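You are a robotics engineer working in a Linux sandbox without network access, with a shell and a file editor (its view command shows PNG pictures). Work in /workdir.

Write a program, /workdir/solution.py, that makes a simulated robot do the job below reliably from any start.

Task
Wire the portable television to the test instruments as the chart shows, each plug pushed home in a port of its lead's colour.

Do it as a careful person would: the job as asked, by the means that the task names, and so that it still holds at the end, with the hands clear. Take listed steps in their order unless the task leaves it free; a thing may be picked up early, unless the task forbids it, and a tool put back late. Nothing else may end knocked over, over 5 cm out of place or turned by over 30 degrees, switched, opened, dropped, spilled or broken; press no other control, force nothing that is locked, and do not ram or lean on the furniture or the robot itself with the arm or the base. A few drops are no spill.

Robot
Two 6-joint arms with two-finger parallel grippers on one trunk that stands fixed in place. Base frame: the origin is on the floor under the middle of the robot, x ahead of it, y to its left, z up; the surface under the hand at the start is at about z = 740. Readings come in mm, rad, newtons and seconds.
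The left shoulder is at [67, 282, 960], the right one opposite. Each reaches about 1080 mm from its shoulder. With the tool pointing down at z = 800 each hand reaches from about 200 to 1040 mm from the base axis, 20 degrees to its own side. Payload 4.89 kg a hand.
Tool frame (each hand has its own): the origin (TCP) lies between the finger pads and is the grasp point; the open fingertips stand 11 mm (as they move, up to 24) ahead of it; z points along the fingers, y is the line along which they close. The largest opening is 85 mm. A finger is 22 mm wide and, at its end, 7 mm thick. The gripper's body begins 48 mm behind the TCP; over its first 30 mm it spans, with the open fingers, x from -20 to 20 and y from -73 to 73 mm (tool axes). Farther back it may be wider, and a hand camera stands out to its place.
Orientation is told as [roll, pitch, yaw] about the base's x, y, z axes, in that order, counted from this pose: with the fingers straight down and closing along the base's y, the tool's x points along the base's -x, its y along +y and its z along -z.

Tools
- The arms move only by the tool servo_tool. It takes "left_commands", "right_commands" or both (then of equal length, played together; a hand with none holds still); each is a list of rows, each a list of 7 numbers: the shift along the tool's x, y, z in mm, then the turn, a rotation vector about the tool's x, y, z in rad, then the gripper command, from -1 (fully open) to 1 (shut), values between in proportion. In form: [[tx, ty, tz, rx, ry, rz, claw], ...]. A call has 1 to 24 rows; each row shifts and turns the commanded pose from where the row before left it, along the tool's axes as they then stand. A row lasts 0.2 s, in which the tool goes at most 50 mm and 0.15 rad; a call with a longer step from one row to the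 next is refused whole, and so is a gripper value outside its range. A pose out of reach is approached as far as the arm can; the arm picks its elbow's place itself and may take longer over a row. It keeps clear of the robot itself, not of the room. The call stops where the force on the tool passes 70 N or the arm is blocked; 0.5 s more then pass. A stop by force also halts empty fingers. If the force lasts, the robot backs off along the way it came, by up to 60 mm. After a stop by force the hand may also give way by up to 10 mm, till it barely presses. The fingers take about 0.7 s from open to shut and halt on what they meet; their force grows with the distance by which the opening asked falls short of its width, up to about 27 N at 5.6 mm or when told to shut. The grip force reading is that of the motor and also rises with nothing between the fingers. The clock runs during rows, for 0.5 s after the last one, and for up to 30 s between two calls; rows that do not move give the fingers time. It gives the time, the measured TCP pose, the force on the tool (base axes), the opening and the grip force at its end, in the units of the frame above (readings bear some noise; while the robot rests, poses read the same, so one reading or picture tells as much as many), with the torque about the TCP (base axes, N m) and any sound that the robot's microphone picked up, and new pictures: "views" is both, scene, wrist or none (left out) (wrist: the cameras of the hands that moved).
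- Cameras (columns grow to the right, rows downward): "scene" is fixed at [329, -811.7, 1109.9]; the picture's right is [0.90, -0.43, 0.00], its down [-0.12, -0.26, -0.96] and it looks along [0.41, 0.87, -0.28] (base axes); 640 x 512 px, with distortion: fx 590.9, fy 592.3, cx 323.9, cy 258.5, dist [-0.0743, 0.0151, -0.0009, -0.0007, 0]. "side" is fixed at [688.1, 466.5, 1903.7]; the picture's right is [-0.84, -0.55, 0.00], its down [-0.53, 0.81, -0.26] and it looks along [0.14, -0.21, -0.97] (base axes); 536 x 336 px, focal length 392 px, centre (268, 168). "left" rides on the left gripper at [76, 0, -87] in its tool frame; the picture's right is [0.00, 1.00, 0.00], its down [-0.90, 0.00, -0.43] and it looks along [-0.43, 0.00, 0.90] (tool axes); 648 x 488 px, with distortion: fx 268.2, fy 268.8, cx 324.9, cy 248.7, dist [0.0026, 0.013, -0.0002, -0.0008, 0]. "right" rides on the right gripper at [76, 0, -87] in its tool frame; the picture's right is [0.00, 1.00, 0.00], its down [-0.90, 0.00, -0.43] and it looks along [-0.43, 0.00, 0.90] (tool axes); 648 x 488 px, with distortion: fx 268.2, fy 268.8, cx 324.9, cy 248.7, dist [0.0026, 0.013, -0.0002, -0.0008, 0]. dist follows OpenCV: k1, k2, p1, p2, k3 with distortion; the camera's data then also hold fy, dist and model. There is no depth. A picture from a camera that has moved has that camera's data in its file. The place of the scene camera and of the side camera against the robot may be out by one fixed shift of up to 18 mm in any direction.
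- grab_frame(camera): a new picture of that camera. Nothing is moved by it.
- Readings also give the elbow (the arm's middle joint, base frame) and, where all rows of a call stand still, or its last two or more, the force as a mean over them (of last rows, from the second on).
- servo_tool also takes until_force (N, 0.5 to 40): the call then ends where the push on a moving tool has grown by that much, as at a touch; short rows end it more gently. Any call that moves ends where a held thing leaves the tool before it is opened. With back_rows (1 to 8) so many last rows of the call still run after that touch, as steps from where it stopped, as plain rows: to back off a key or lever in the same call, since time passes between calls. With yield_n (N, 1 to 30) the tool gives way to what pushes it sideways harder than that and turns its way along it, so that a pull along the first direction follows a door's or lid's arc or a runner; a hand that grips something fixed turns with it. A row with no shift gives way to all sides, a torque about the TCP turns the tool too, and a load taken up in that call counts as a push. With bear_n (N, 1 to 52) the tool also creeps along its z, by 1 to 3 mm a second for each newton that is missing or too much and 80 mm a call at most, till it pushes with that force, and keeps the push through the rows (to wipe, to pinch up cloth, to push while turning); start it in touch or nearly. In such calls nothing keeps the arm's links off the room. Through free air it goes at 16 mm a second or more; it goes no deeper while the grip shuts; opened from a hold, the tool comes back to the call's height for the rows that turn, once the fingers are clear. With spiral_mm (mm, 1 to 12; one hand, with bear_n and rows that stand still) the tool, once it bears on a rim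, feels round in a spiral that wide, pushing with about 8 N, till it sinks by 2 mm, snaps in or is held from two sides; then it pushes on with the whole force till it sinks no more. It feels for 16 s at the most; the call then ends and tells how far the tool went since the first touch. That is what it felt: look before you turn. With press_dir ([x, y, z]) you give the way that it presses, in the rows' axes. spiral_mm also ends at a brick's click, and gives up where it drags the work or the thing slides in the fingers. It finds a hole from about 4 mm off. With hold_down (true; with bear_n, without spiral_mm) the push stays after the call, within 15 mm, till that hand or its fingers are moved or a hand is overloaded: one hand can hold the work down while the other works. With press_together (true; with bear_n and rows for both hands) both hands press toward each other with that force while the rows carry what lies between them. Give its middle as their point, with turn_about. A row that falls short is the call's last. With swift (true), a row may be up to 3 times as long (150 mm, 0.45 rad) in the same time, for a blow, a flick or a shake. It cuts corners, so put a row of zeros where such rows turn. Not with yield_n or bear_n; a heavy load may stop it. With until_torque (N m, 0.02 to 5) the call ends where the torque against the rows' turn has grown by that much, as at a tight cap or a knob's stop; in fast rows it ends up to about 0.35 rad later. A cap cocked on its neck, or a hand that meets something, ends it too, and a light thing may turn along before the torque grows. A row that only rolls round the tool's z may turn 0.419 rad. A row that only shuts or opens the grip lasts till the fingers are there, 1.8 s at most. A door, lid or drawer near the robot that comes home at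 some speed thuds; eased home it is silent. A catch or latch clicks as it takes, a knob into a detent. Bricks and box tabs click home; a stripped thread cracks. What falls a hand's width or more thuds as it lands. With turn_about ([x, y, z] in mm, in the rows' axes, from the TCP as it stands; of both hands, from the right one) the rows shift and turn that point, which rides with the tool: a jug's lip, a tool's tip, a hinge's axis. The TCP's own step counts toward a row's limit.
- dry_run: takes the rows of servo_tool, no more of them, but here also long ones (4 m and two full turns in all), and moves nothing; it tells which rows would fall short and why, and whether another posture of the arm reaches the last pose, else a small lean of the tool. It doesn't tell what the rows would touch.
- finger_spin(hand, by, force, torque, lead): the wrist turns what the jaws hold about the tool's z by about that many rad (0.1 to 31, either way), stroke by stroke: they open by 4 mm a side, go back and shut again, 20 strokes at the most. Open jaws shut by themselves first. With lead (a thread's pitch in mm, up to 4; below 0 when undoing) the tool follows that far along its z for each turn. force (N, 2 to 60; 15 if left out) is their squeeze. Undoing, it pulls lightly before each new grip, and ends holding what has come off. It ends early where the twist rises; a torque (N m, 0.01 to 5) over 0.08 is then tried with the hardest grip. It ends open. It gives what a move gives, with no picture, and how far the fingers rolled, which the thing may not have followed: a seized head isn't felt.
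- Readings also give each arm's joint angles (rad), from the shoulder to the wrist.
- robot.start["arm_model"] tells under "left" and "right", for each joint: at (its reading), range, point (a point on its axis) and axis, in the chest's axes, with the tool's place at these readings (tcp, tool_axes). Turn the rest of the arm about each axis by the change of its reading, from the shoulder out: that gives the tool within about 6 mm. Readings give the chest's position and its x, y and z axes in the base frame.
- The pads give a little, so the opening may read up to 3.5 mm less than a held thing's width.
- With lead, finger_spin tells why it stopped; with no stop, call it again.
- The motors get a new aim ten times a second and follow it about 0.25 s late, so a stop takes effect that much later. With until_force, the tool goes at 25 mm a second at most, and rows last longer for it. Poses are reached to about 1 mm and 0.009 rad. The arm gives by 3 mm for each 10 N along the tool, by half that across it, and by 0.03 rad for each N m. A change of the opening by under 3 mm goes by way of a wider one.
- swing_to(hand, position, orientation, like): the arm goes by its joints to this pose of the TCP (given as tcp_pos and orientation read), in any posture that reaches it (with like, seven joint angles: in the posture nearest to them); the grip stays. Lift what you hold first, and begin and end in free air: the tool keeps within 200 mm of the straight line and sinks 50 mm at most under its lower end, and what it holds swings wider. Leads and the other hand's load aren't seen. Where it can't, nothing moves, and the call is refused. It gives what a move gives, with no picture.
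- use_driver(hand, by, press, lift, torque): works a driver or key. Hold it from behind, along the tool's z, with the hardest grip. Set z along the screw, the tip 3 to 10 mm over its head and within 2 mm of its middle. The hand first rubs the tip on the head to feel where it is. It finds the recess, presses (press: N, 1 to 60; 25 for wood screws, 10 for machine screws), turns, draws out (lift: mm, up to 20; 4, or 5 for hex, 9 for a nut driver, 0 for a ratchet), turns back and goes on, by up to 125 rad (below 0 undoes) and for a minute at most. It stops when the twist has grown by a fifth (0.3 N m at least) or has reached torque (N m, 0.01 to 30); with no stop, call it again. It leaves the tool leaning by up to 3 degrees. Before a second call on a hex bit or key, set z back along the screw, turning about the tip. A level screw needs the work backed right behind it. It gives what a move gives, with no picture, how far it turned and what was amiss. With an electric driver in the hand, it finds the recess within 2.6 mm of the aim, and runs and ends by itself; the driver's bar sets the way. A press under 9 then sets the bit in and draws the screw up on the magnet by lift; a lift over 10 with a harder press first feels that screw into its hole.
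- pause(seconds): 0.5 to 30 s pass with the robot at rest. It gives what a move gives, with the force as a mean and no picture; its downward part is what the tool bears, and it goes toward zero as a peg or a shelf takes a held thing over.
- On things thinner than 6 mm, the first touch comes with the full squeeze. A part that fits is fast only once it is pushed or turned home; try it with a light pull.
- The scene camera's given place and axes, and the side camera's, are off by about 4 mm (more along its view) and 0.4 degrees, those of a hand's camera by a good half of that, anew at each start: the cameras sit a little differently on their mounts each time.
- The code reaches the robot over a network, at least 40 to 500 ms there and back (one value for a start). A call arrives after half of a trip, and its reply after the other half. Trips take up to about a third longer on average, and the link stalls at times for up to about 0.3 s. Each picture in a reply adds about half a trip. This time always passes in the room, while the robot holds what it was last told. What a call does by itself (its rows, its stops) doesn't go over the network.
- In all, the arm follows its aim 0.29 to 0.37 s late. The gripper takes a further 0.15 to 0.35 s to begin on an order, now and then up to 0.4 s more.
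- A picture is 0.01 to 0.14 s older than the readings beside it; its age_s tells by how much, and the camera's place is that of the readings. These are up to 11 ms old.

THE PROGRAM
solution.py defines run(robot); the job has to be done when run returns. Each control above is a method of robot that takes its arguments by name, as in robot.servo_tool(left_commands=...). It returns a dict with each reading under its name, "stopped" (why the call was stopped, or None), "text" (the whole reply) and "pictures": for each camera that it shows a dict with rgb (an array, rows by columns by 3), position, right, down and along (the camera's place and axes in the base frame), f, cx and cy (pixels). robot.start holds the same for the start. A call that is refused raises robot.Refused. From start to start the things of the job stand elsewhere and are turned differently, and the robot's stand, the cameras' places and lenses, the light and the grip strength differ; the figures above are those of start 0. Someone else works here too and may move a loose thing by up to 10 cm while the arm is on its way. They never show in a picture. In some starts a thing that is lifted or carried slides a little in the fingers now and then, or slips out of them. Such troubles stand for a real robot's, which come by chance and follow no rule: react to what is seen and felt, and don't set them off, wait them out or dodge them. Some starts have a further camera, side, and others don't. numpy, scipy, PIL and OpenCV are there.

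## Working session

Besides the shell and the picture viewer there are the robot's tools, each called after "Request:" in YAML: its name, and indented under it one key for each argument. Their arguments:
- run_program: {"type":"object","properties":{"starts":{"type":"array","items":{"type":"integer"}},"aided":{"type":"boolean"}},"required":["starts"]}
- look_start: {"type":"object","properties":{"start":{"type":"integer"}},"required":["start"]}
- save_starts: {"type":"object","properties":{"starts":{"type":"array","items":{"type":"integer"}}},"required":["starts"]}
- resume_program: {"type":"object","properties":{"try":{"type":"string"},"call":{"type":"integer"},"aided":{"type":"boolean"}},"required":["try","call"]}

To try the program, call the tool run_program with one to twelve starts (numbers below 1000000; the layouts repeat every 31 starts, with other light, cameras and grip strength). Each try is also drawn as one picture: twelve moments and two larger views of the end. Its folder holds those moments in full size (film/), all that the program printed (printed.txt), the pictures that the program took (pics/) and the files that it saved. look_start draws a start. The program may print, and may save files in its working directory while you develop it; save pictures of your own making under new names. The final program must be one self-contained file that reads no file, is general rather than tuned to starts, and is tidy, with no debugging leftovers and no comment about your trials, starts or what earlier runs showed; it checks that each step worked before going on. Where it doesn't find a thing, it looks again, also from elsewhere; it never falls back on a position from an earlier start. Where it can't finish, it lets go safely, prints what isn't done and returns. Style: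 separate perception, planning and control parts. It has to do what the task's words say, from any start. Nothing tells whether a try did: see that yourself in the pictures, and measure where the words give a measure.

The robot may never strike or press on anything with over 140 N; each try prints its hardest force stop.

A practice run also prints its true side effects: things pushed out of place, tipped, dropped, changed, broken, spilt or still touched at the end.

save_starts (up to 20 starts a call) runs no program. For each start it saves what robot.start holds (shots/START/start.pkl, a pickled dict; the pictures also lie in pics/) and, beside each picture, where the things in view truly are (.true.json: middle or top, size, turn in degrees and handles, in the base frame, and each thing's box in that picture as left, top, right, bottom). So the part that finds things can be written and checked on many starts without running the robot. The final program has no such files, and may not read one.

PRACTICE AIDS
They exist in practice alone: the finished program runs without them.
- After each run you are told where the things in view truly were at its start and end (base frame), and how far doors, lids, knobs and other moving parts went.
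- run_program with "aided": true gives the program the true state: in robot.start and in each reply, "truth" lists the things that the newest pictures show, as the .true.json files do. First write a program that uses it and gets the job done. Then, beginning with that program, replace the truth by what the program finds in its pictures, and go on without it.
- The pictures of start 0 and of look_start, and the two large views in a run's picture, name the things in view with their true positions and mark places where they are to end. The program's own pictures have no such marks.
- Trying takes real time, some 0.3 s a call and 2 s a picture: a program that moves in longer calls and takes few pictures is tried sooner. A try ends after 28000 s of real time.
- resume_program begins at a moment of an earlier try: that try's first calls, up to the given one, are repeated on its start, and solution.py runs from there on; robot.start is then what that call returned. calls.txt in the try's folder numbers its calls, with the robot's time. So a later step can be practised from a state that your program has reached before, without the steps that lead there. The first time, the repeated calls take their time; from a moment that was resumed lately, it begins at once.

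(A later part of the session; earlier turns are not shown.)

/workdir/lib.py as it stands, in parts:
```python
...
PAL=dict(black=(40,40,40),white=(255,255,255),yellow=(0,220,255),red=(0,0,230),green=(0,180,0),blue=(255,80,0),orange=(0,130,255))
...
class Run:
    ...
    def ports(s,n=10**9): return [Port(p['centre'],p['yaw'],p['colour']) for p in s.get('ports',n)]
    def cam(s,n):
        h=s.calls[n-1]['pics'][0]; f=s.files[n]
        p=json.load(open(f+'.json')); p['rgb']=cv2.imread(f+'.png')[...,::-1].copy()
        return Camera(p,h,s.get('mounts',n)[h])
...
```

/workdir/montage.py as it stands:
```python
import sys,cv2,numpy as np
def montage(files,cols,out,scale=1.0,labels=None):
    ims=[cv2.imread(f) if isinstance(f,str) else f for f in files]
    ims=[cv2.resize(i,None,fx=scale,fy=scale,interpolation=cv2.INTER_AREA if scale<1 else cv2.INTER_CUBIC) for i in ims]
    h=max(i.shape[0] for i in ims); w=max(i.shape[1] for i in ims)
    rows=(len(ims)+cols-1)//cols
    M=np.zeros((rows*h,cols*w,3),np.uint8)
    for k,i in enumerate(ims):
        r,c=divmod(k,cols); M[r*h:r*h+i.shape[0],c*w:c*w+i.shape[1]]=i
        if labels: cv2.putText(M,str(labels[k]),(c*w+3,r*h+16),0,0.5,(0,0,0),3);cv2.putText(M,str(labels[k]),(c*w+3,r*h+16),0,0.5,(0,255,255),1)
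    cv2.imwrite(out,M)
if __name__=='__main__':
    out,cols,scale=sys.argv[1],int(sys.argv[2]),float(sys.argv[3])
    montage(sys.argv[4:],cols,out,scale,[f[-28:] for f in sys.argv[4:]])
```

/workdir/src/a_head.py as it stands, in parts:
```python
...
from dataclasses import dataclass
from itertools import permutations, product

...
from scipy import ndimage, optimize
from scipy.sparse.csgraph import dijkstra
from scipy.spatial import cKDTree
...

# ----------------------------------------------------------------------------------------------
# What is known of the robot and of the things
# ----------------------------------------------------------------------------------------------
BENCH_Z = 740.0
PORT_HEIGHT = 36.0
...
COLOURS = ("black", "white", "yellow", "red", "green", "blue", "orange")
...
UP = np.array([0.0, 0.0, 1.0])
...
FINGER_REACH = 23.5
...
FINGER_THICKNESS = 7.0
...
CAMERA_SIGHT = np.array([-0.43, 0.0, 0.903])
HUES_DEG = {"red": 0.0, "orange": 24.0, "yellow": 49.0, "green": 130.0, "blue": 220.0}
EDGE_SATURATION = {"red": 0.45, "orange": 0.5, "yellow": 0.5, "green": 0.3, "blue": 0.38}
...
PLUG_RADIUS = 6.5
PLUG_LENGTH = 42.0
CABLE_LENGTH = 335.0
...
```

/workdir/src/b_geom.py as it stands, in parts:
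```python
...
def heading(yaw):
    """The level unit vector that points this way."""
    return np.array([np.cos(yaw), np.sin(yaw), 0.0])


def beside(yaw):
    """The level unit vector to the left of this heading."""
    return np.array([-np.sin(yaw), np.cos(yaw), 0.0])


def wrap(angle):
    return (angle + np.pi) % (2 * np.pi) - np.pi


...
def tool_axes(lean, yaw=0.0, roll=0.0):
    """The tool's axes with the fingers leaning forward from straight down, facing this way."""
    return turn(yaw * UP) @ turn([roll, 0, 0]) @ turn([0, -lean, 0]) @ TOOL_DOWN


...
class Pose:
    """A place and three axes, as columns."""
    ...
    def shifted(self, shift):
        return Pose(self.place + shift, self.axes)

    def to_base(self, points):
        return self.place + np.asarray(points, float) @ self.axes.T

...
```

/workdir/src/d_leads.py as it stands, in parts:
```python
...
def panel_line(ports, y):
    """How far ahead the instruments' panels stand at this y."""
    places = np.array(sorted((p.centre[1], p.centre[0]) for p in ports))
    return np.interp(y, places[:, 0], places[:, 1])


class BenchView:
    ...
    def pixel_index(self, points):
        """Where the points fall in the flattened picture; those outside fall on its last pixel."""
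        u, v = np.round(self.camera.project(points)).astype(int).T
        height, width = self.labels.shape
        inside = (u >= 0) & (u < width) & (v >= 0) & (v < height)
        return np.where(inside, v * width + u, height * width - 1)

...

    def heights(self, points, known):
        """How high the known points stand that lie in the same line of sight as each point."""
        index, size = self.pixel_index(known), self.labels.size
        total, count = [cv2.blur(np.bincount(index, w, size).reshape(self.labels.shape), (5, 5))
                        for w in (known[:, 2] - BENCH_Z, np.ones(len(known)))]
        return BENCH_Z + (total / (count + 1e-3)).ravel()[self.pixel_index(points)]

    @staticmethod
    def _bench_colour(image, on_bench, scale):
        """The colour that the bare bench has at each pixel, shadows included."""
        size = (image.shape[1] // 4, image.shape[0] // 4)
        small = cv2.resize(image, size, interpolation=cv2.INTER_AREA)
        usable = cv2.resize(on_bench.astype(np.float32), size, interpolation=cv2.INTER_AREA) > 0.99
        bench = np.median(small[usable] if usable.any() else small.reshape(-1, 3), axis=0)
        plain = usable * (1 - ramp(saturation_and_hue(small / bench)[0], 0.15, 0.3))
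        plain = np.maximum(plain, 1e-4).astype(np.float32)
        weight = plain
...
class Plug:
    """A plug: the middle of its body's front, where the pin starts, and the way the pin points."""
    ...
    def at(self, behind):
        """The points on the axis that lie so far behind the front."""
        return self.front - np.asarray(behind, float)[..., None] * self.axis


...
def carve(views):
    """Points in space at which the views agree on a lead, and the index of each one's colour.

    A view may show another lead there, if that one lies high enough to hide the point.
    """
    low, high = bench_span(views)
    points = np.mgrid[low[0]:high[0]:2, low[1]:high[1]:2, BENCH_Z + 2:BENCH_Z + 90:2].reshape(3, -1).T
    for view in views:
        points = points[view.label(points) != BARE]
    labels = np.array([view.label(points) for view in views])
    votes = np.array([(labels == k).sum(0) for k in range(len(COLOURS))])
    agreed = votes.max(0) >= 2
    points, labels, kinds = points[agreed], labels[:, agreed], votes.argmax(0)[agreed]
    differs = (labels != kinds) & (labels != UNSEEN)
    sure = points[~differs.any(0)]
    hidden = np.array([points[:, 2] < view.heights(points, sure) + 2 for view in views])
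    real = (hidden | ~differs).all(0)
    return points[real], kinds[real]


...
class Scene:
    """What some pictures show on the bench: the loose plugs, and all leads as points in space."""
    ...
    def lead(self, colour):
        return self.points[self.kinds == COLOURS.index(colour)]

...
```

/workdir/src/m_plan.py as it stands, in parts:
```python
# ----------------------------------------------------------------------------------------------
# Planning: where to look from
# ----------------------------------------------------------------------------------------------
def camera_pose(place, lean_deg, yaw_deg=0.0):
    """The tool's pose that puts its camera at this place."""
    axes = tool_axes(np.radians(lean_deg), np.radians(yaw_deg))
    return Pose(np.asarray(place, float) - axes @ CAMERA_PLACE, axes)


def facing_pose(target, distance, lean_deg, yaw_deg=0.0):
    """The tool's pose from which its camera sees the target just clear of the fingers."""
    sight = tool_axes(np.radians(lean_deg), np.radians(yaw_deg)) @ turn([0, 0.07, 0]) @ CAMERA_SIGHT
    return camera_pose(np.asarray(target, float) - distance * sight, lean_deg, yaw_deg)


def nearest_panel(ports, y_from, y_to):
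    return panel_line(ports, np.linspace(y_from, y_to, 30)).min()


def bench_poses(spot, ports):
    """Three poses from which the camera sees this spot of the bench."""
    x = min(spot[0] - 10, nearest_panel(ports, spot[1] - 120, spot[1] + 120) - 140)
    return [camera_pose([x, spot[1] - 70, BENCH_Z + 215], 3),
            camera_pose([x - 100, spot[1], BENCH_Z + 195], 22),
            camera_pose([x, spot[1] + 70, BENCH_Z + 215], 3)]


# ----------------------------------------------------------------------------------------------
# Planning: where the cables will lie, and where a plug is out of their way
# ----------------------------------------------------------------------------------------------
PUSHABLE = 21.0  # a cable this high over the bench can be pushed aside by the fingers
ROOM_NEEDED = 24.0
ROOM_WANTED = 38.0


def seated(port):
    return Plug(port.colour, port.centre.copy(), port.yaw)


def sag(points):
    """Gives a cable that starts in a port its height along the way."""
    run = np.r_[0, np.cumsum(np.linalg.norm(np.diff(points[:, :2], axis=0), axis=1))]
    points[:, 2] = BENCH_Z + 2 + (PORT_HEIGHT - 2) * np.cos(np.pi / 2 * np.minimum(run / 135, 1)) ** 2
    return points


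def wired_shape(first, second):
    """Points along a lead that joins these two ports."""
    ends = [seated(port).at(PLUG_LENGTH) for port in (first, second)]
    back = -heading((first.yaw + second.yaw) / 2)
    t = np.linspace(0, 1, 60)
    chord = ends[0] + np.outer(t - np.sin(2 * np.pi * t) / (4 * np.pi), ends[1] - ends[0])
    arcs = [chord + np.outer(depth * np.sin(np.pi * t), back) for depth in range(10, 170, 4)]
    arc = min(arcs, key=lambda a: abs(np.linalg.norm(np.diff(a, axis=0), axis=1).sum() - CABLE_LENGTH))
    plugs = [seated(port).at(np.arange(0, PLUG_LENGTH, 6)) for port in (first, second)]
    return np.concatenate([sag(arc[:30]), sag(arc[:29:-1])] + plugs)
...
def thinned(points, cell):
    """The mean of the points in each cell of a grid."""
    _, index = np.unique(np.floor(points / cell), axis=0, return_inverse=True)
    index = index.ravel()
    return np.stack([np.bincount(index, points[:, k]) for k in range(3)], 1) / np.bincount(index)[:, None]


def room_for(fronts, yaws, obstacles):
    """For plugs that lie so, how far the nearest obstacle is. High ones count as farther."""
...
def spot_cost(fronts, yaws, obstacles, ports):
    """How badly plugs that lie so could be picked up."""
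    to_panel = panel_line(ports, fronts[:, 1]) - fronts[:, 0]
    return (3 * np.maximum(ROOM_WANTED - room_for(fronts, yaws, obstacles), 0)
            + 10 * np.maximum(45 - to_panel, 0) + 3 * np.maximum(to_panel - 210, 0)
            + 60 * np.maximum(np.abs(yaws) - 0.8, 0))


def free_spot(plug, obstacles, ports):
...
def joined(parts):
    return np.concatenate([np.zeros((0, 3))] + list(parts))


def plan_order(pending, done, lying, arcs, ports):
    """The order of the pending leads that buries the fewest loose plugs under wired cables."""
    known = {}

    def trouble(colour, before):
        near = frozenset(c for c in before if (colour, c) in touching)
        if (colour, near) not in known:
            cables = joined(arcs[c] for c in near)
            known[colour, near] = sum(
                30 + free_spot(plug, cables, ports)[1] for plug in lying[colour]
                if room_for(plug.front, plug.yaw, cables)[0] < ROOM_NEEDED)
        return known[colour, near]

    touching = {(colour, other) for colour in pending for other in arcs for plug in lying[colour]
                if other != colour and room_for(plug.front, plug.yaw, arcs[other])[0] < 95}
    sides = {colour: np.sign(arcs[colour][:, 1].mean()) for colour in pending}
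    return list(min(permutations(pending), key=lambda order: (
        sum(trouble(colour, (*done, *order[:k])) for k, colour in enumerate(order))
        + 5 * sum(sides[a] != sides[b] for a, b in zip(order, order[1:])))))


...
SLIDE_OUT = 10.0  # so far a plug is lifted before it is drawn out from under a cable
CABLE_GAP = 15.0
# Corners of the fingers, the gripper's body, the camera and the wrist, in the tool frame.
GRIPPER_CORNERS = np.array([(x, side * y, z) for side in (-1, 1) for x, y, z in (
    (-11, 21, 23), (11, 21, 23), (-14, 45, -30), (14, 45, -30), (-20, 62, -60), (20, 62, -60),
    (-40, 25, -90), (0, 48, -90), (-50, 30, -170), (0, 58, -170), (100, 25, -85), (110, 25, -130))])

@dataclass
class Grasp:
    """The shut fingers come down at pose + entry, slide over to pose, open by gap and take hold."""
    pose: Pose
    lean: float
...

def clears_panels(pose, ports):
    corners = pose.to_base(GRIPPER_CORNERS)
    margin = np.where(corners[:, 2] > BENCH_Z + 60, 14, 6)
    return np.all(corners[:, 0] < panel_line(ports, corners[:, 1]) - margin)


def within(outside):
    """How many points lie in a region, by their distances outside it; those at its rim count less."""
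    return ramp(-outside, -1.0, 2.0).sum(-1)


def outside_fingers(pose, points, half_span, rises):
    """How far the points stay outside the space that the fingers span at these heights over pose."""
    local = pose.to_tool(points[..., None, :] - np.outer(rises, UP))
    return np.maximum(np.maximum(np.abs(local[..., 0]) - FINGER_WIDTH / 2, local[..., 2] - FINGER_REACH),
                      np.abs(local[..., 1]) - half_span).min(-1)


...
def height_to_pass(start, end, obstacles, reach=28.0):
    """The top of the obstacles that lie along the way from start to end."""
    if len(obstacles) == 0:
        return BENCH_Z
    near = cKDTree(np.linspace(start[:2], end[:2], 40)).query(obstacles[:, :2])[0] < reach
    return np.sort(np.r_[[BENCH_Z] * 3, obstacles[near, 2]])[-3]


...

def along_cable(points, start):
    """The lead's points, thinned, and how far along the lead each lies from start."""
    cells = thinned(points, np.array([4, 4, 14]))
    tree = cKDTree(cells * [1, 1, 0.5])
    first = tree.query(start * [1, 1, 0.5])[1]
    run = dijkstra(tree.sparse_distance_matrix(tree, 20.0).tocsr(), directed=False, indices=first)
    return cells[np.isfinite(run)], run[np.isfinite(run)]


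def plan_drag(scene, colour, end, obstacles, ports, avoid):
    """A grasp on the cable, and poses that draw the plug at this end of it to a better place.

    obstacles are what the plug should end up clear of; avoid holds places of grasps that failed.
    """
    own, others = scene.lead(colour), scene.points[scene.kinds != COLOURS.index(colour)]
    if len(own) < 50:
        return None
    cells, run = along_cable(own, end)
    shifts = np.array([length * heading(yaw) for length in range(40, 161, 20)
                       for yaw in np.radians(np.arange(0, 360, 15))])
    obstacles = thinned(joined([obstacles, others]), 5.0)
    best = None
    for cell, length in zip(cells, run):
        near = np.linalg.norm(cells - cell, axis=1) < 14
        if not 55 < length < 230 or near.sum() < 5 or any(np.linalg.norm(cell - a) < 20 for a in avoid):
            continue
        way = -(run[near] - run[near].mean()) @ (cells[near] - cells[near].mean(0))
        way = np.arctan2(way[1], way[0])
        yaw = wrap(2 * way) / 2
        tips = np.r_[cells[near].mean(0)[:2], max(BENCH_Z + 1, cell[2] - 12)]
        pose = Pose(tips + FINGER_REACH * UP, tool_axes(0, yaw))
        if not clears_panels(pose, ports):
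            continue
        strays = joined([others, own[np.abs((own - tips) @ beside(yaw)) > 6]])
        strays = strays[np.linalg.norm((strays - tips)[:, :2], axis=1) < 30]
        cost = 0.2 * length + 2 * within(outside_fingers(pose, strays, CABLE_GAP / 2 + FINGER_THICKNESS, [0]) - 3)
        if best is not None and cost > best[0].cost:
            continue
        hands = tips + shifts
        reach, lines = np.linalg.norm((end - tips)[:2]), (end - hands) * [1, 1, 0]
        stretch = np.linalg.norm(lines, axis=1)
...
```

```bash
cd /workdir && python3 - <<'E'
s=open('src/m_plan.py').read()

a=s.index('def nearest_panel('); b=s.index('# ----------------------------------------------------------------------------------------------\n# Planning: where the cables')
s=s[:a]+'''def nearest_panel(ports, y_from, y_to):
    return panel_line(ports, np.linspace(y_from, y_to, 30)).min()


def work_span(ports):
    """The least and the greatest y for the wrist: a wall may stand beside the outermost ports."""
    ys = [port.centre[1] for port in ports]
    return min(ys) - SIDE_ROOM, max(ys) + SIDE_ROOM


def has_room(pose, ports):
    """Whether the gripper keeps off the panels in this pose, and the forearm off the walls."""
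    corners, (low, high) = pose.to_base(GRIPPER_CORNERS), work_span(ports)
    margin = np.where(corners[:, 2] > BENCH_Z + 60, 14, 6)
    return (np.all(corners[:, 0] < panel_line(ports, corners[:, 1]) - margin)
            and low <= pose.to_base(WRIST_PLACE)[1] <= high)


def scan_poses(side):
    """Poses for a first look across the bench, from its near edge, on this side of the robot."""
    return [camera_pose([648, side * y, BENCH_Z + 165], 32) for y in (350, 200, 50)]


def survey_poses(ports, side):
    """Poses for slanting looks at the ports on this side, and for looks down on the bench there."""
    x, z = np.median([port.centre[0] for port in ports]), BENCH_Z + PORT_HEIGHT
    end = max(side * port.centre[1] for port in ports)
    slants = [facing_pose([x, side * share * end, z], 230, 30, side * yaw)
              for share, yaw in ((0.15, -35), (0.8, -35), (0.95, 30), (0.35, 35))]
    return slants, [camera_pose([x - back, side * share * end, BENCH_Z + 250], lean)
                    for back, share, lean in ((185, 0.14, 3), (225, 0.43, 12), (185, 0.72, 3), (225, 1.0, 12))]


def port_poses(port, ports):
    """Three poses from which the camera sees this port, the first of them square to its panel."""
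    poses = [facing_pose(port.centre, 220, 30, np.degrees(port.yaw) + yaw) for yaw in (0, -30, 30, -15, 15)]
    low, high = work_span(ports)
    return [pose for pose in poses if low <= pose.to_base(WRIST_PLACE)[1] <= high][:3]


def bench_poses(spot, ports):
    """Three poses from which the camera sees this spot of the bench."""
    low, high = work_span(ports)
    y = np.clip(spot[1], low + 70, high - 70)
    x = min(max(spot[0] - 10, nearest_panel(ports, y, y) - 280), nearest_panel(ports, y - 120, y + 120) - 140)
    return [camera_pose([x, y - 70, BENCH_Z + 215], 3),
            camera_pose([x - 100, y, BENCH_Z + 195], 22),
            camera_pose([x, y + 70, BENCH_Z + 215], 3)]


def inspection_poses(wanted, ports):
    """Poses from which the camera looks down on each of the wanted ports from either side."""
    ys = []
    for y in sorted(port.centre[1] for port in wanted):
        for near, far, place in ((-110, -30, y - 50), (30, 110, y + 65)):
            if not any(near < other - y < far for other in ys):
                ys.append(place)
    return [camera_pose([nearest_panel(ports, y - 120, y + 120) - 135, y, BENCH_Z + 215], 3) for y in sorted(ys)]


'''+s[b:]
s=s.replace('''# Planning: where to look from
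# ----------------------------------------------------------------------------------------------
''','''# Planning: where to look from
# ----------------------------------------------------------------------------------------------
SIDE_ROOM = 75.0


''')
a=s.index('# Corners of the fingers'); b=s.index('\n\n@dataclass\nclass Grasp')
corners=s[a:b]; s=s[:a]+s[b:]
a=s.index('def clears_panels('); b=s.index('def within(')
s=s[:a]+s[b:]
s=s.replace('clears_panels(','has_room(')
h=open('src/a_head.py').read()
h=h.replace('HUES_DEG =','WRIST_PLACE = np.array([0.0, 0.0, -142.0])\n'+corners+'HUES_DEG =',1)
open('src/a_head.py','w').write(h)

s=s.replace('''    to_panel = panel_line(ports, fronts[:, 1]) - fronts[:, 0]
    return (3 * np.maximum(ROOM_WANTED - room_for(fronts, yaws, obstacles), 0)
            + 10 * np.maximum(45 - to_panel, 0) + 3 * np.maximum(to_panel - 210, 0)
''','''    to_panel = panel_line(ports, fronts[:, 1]) - fronts[:, 0]
    low, high = work_span(ports)
    return (3 * np.maximum(ROOM_WANTED - room_for(fronts, yaws, obstacles), 0)
            + 10 * np.maximum(45 - to_panel, 0) + 3 * np.maximum(to_panel - 210, 0)
            + 10 * np.abs(fronts[:, 1] - np.clip(fronts[:, 1], low + 35, high - 35))
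''')
s=s.replace('''def plan_order(pending, done, lying, arcs, ports):
    """The order of the pending leads that buries the fewest loose plugs under wired cables."""
    known = {}
''','''def plan_order(pending, done, lying, crossed, arcs, ports):
    """The order of the pending leads that takes upper ones first and buries the fewest loose plugs."""
    known, pinned = {}, Counter()
    for upper, lower, place in crossed:
        distance = min((np.linalg.norm(plug.front - place) for plug in lying[lower]), default=0)
        pinned[lower, upper] += np.interp(distance, [90, 190], [150, 20])
''')
s=s.replace('''        + 5 * sum(sides[a] != sides[b]''','''        + sum(pinned[pair] for pair in combinations(order, 2))
        + 5 * sum(sides[a] != sides[b]''')

a=s.index('def along_cable(')
s=s[:a]+'''def along_cable(points, start):
    """The lead's points, thinned, and how far along the lead each lies from start.

    Stretches that other things hide are bridged by straight lines.
    """
    cells = thinned(points, np.array([4, 4, 14]))
    tree = cKDTree(cells * [1, 1, 0.5])
    links = tree.sparse_distance_matrix(tree, 70.0).tocsr()
    links = minimum_spanning_tree(links).maximum(tree.sparse_distance_matrix(tree, 10.0).tocsr())
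    run = dijkstra(links, directed=False, indices=tree.query(start * [1, 1, 0.5])[1])
    return cells[np.isfinite(run)], run[np.isfinite(run)]


def plan_drag(scene, colour, end, anchor, obstacles, ports, avoid):
    """A grasp on the cable, poses that draw the plug at this end to a better place, and that place.

    anchor is the port that holds the lead's other end, or None. The plug should come to lie clear
    of the obstacles. avoid holds the places of grasps that failed.
    """
    own, others = scene.lead(colour), scene.points[scene.kinds != COLOURS.index(colour)]
    if len(own) < 50:
        return None
    cells, run = along_cable(own, end)
    run += np.linalg.norm(cells[run.argmin()] - end)
    shifts = np.array([length * heading(yaw) for length in range(40, 161, 20)
                       for yaw in np.radians(np.arange(0, 360, 15))])
    obstacles = thinned(joined([obstacles, others]), 5.0)
    low, high = work_span(ports)
    best = None
    for cell, length in zip(cells, run):
        near = np.linalg.norm((cells - cell) * [1, 1, 0.5], axis=1) < 14
        if not 55 < length < 230 or near.sum() < 5 or any(np.linalg.norm((cell - a)[:2]) < 20 for a in avoid):
            continue
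        way = -(run[near] - run[near].mean()) @ (cells[near] - cells[near].mean(0))
        way = np.arctan2(way[1], way[0])
        yaw, middle = wrap(2 * way) / 2, cells[near].mean(0)
        tips = np.r_[middle[:2], max(BENCH_Z + 1, middle[2] - 24)]
        pose = Pose(tips + FINGER_REACH * UP, tool_axes(0, yaw))
        if not has_room(pose, ports):
            continue
        strays = joined([others, own[np.abs((own - tips) @ beside(yaw)) > 7]])
        strays = strays[np.linalg.norm((strays - tips)[:, :2], axis=1) < 30]
        cost = (0.2 * length + 0.7 * (middle[2] - BENCH_Z)
                + 2 * within(outside_fingers(pose, strays, CABLE_GAP / 2 + FINGER_THICKNESS, [0]) - 3))
        if best is not None and cost > best[0].cost:
            continue
        hands = tips + shifts
        reach, lines = np.linalg.norm((end - tips)[:2]), (end - hands) * [1, 1, 0]
        stretch = np.linalg.norm(lines, axis=1)
        yaws = np.arctan2(lines[:, 1], lines[:, 0])
        fronts = hands + lines * (reach / stretch)[:, None]
        to_panel = panel_line(ports, hands[:, 1]) - hands[:, 0]
        barred = ((stretch < reach + 25) | (to_panel > 290) | (to_panel < 90)
                  | (hands[:, 1] < low) | (hands[:, 1] > high))
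        if anchor is not None:
            slack = CABLE_LENGTH + PLUG_LENGTH - length - 25
            barred |= np.linalg.norm(hands - seated(anchor).at(PLUG_LENGTH), axis=1) > slack
        costs = cost + spot_cost(fronts, yaws, obstacles, ports) + 0.2 * np.linalg.norm(shifts, axis=1)
        for k in [k for k in np.argsort(costs) if not barred[k]][:4]:
            top = height_to_pass(tips, hands[k], others, reach=18.0)
            rise = max(top + 5 - tips[2], 8.0)
            total = costs[k] + 2 * (rise - 8)
            if best is None or total < best[0].cost:
                axes = tool_axes(0, np.clip(yaw + wrap(yaws[k] - way), -2.0, 2.0))
                there = Pose(pose.place + shifts[k], axes)
                down = there.shifted((BENCH_Z + 2 - tips[2]) * UP)
                best = (Grasp(pose, 0.0, CABLE_GAP, np.zeros(3), total),
                        [pose.shifted(rise * UP), there.shifted(rise * UP), down],
                        Plug(colour, np.r_[fronts[k, :2], BENCH_Z + PLUG_RADIUS], yaws[k]))
    return best
'''
s=s.replace("CABLE_GAP = 15.0","CABLE_GAP = 18.0")
open('src/m_plan.py','w').write(s)
h=open('src/a_head.py').read()
h=h.replace("from itertools import permutations, product","from itertools import combinations, permutations, product")
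h=h.replace("import dijkstra","import dijkstra, minimum_spanning_tree")
open('src/a_head.py','w').write(h)
E
sed -n 15,50p src/a_head.py
cat > t12.py <<'E'
from lib import *
import lib
lib.QUIET=True
ims=[];lab=[]
for a in sys.argv[1:]:
    d,n,cnt,colour,anch=a.split(':')[:5]; r=Run(d); n=int(n); P=r.ports(n)
    ks=[c['n'] for c in r.calls[:n] if c['pics']][-int(cnt):]
    t=time.time();S=Scene([r.cam(k) for k in ks],P);t1=time.time()
    own=S.lead(colour); yc=own[:,1].mean(); Z=2.0
    im=np.full((int(300*Z),int(260*Z),3),(150,130,140),np.uint8)
    px=lambda p:(int((p[1]-yc+130)*Z),int((p[0]-590)*Z))
    for i in np.argsort(S.points[:,2]):
        p=S.points[i]; cv2.circle(im,px(p),2,tuple(int(v*(0.55+0.45*(p[2]>761))) for v in PAL[COLOURS[S.kinds[i]]]),-1)
    for p in P: cv2.circle(im,px(p.centre),6,PAL[p.colour],-1)
    anchor=None if anch=='-' else [p for p in P if p.colour==colour][int(anch)]
    if len(a.split(':'))>5: end=np.array([*map(float,a.split(':')[5].split(',')),746])
    else:
        cells,run=along_cable(own,anchor.centre); end=cells[run.argmax()]; print('traced',run.max())
    t=time.time();pl=plan_drag(S,colour,end,anchor,np.zeros((0,3)),P,[])
    cv2.circle(im,px(end),8,(255,0,255),2)
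    print(a,end,[p for p in S.plugs if p.colour==colour],'%.1fs'%(time.time()-t))
    if pl:
        g,w,e=pl; print('   ',g.pose.place,g.cost,w[1].place,e)
        cv2.polylines(im,[np.array([px(g.pose.to_base([x,y,23.5])) for x,y in((-11,-16),(11,-16),(11,16),(-11,16))])],True,(0,255,0),1)
        cv2.arrowedLine(im,px(w[0].place),px(w[1].place),(0,255,0),1); cv2.arrowedLine(im,px(e.at(42)),px(e.front),(255,0,255),2)
    ims.append(im); lab.append(a[9:])
montage(ims,3,'v/a.png',0.9,lab)
E
python3 t12.py 008_start7:78:6:yellow:-:864,119 008_start7:111:6:yellow:0:866,116 008_start7:111:6:yellow:0 008_start7:138:6:yellow:0 008_start7:120:3:yellow:0 008_start0:147:6:black:1:821,368
```

```text
from scipy.spatial.transform import Rotation

# ----------------------------------------------------------------------------------------------
# What is known of the robot and of the things
# ----------------------------------------------------------------------------------------------
BENCH_Z = 740.0
PORT_HEIGHT = 36.0
PORT_RADIUS = 11.3
COLOURS = ("black", "white", "yellow", "red", "green", "blue", "orange")
HANDS = ("left", "right")
UP = np.array([0.0, 0.0, 1.0])
TOOL_DOWN = np.diag([-1.0, 1.0, -1.0])
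FINGER_REACH = 23.5
FINGER_WIDTH = 22.0
FINGER_THICKNESS = 7.0
CAMERA_PLACE = np.array([76.0, 0.0, -87.0])
CAMERA_SIGHT = np.array([-0.43, 0.0, 0.903])
WRIST_PLACE = np.array([0.0, 0.0, -142.0])
# Corners of the fingers, the gripper's body, the camera and the wrist, in the tool frame.
GRIPPER_CORNERS = np.array([(x, side * y, z) for side in (-1, 1) for x, y, z in (
    (-11, 21, 23), (11, 21, 23), (-14, 45, -30), (14, 45, -30), (-20, 62, -60), (20, 62, -60),
    (-40, 25, -90), (0, 48, -90), (-50, 30, -170), (0, 58, -170), (100, 25, -85), (110, 25, -130))])
HUES_DEG = {"red": 0.0, "orange": 24.0, "yellow": 49.0, "green": 130.0, "blue": 220.0}
EDGE_SATURATION = {"red": 0.45, "orange": 0.5, "yellow": 0.5, "green": 0.3, "blue": 0.38}
PIN_LENGTH = dict.fromkeys(COLOURS, 13.0) | {"black": 8.0, "white": 9.0}
PLUG_RADIUS = 6.5
PLUG_LENGTH = 42.0
CABLE_LENGTH = 335.0
# The plug's outline: distance behind the front of its body, and radius. The last bit is cable.
PLUG_OUTLINE = np.array([[0, 6.5], [26, 6.5], [30, 4.4], [30.01, 4.1], [42, 2.8], [42.01, 2], [47, 2]])
008_start7:78:6:yellow:-:864,119 [864. 119. 746.] [<yel 836 120 746 -15d s0.63>, <yel 867 118 746 -22d s0.62>] 0.8s
    [764.46 139.97 764.5 ] 43.93205733659361 [667.86 114.09 772.5 ] <yel 770 117 746 1d s0.00>
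008_start7:111:6:yellow:0:866,116 [866. 116. 746.] [<yel 869 116 746 -22d s0.69>] 0.5s
    [774.89 173.22 764.5 ] 146.31257108393453 [658.97 142.16 782.5 ] <yel 766 129 746 -7d s0.00>
traced 412.35690378641203
008_start7:111:6:yellow:0 [866.6  114.78 743.75] [<yel 869 116 746 -22d s0.69>] 0.5s
    [774.89 173.22 764.5 ] 145.78684332239163 [658.97 142.16 782.5 ] <yel 767 128 746 -8d s0.00>
traced 403.68633808649025
008_start7:138:6:yellow:0 [873.85 122.18 742.5 ] [<yel 869 115 746 -30d s0.61>] 0.4s
    [726.49 197.73 764.5 ] 168.49591782650447 [685.08  43.18 786.5 ] <yel 838 107 746 23d s0.00>
traced 553.8906948329452
008_start7:120:3:yellow:0 [722.05 142.07 820.44] [<yel 871 115 746 -22d s0.51>] 0.1s
    [766.27 155.88 825.  ] 98.77917220617012 [662.34  95.88 833.  ] <yel 699 124 746 38d s0.00>
008_start0:147:6:black:1:821,368 [821. 368. 746.] [<bla 820 365 746 -75d s0.60>] 0.2s
    [800.4  417.27 764.5 ] 33.98660170483507 [761.76 427.62 772.5 ] <bla 799 390 746 -45d s0.00>
```

View /workdir/v/a.png

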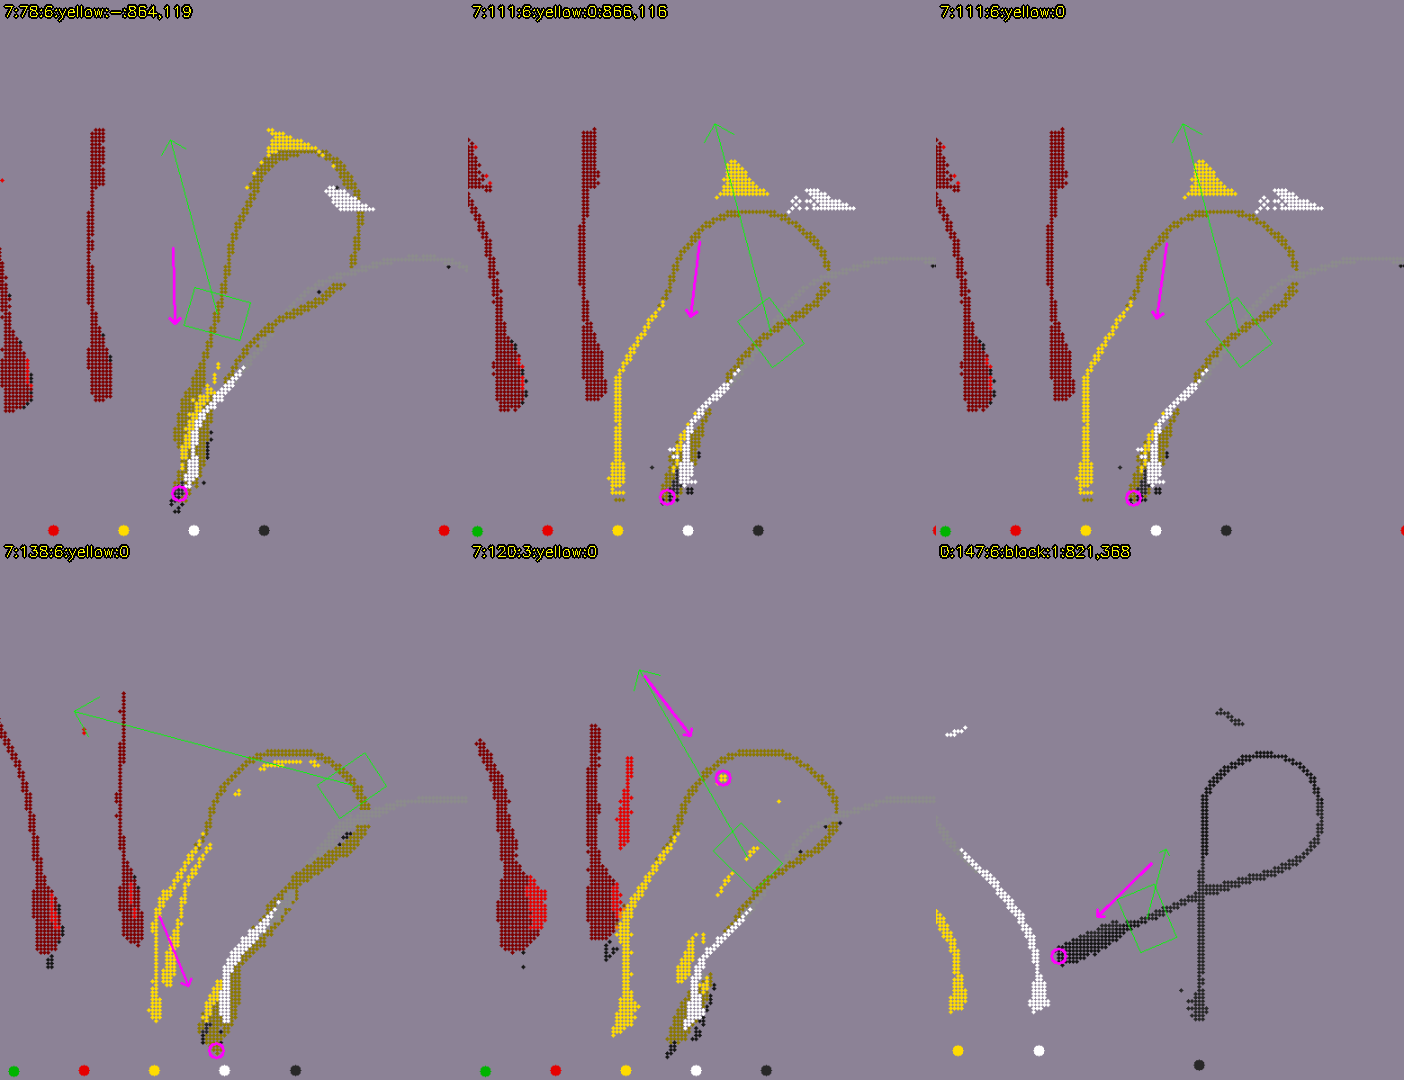

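```bash
cd /workdir && python3 - <<'E'
s=open('src/d_leads.py').read()
s=s.replace('''    A view may show another lead there, if that one lies high enough to hide the point.
    """''','''    A view may show another lead there, if that one lies high enough to hide the point. A point is
    left out if, in every view, its line of sight holds one that more views agree on.
    """''')
s=s.replace('''    real = (hidden | ~differs).all(0)
    return points[real], kinds[real]
''','''    possible = (hidden | ~differs).all(0)
    points, kinds, agrees = points[possible], kinds[possible], (labels == kinds)[:, possible]
    support = agrees.sum(0)
    real = np.any([own & (support >= view.highest(points, support * own))
                   for view, own in zip(views, agrees)], axis=0)
    return points[real], kinds[real]
''')
s=s.replace('''    @staticmethod
    def _bench_colour''','''    def highest(self, points, values):
        """For each point, the highest of the values of the points in its line of sight."""
        index, top = self.pixel_index(points), np.zeros(self.labels.size, np.uint8)
        np.maximum.at(top, index, values.astype(np.uint8))
        return cv2.dilate(top.reshape(self.labels.shape), np.ones((3, 3))).ravel()[index]

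    @staticmethod
    def _bench_colour''')
open('src/d_leads.py','w').write(s)
s=open('src/m_plan.py').read()
s=s.replace("+ 2 * within(outside_fingers(pose, strays","+ 5 * within(outside_fingers(pose, strays")
open('src/m_plan.py','w').write(s)
E
python3 t12.py 008_start7:78:6:yellow:-:864,119 008_start7:111:6:yellow:0:866,116 008_start7:108:3:yellow:0 008_start7:138:6:yellow:0 008_start7:120:3:yellow:0 008_start7:29:3:white:-:846,291
```

```text
008_start7:78:6:yellow:-:864,119 [864. 119. 746.] [<yel 836 120 746 -15d s0.63>, <yel 867 118 746 -22d s0.62>] 0.5s
    [764.46 139.97 764.5 ] 43.93786710049695 [667.86 114.09 772.5 ] <yel 770 117 746 1d s0.00>
008_start7:111:6:yellow:0:866,116 [866. 116. 746.] [<yel 869 116 746 -22d s0.69>] 0.2s
    [721.38 193.77 764.5 ] 171.6735646656906 [685.14  58.54 788.5 ] <yel 842 108 746 18d s0.00>
traced 406.15266372729815
008_start7:108:3:yellow:0 [869.45 115.28 742.  ] [<yel 868 117 746 -22d s0.71>] 0.1s
    [724.72 196.93 764.5 ] 147.0243331886841 [683.3   42.38 774.5 ] <yel 838 103 746 21d s0.00>
traced 403.8444335997092
008_start7:138:6:yellow:0 [873.85 122.18 742.5 ] [<yel 869 115 746 -30d s0.61>] 0.1s
    [726.49 197.73 764.5 ] 158.93703243440228 [685.08  43.18 782.5 ] <yel 838 107 746 23d s0.00>
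traced 558.851222150763
008_start7:120:3:yellow:0 [725.17 139.18 827.  ] [<yel 871 115 746 -22d s0.51>] 0.1s
    [795.74 152.83 764.5 ] 768.0752496008811 [764.69  36.92 798.5 ] <yel 739 104 746 111d s0.00>
008_start7:29:3:white:-:846,291 [846. 291. 746.] [<whi 850 290 746 7d s0.78>, <whi 812 336 746 15d s0.77>] 0.4s
    [793.48 280.09 764.5 ] 83.76579225547157 [713.48 141.53 778.5 ] <whi 749 182 746 48d s0.00>
```

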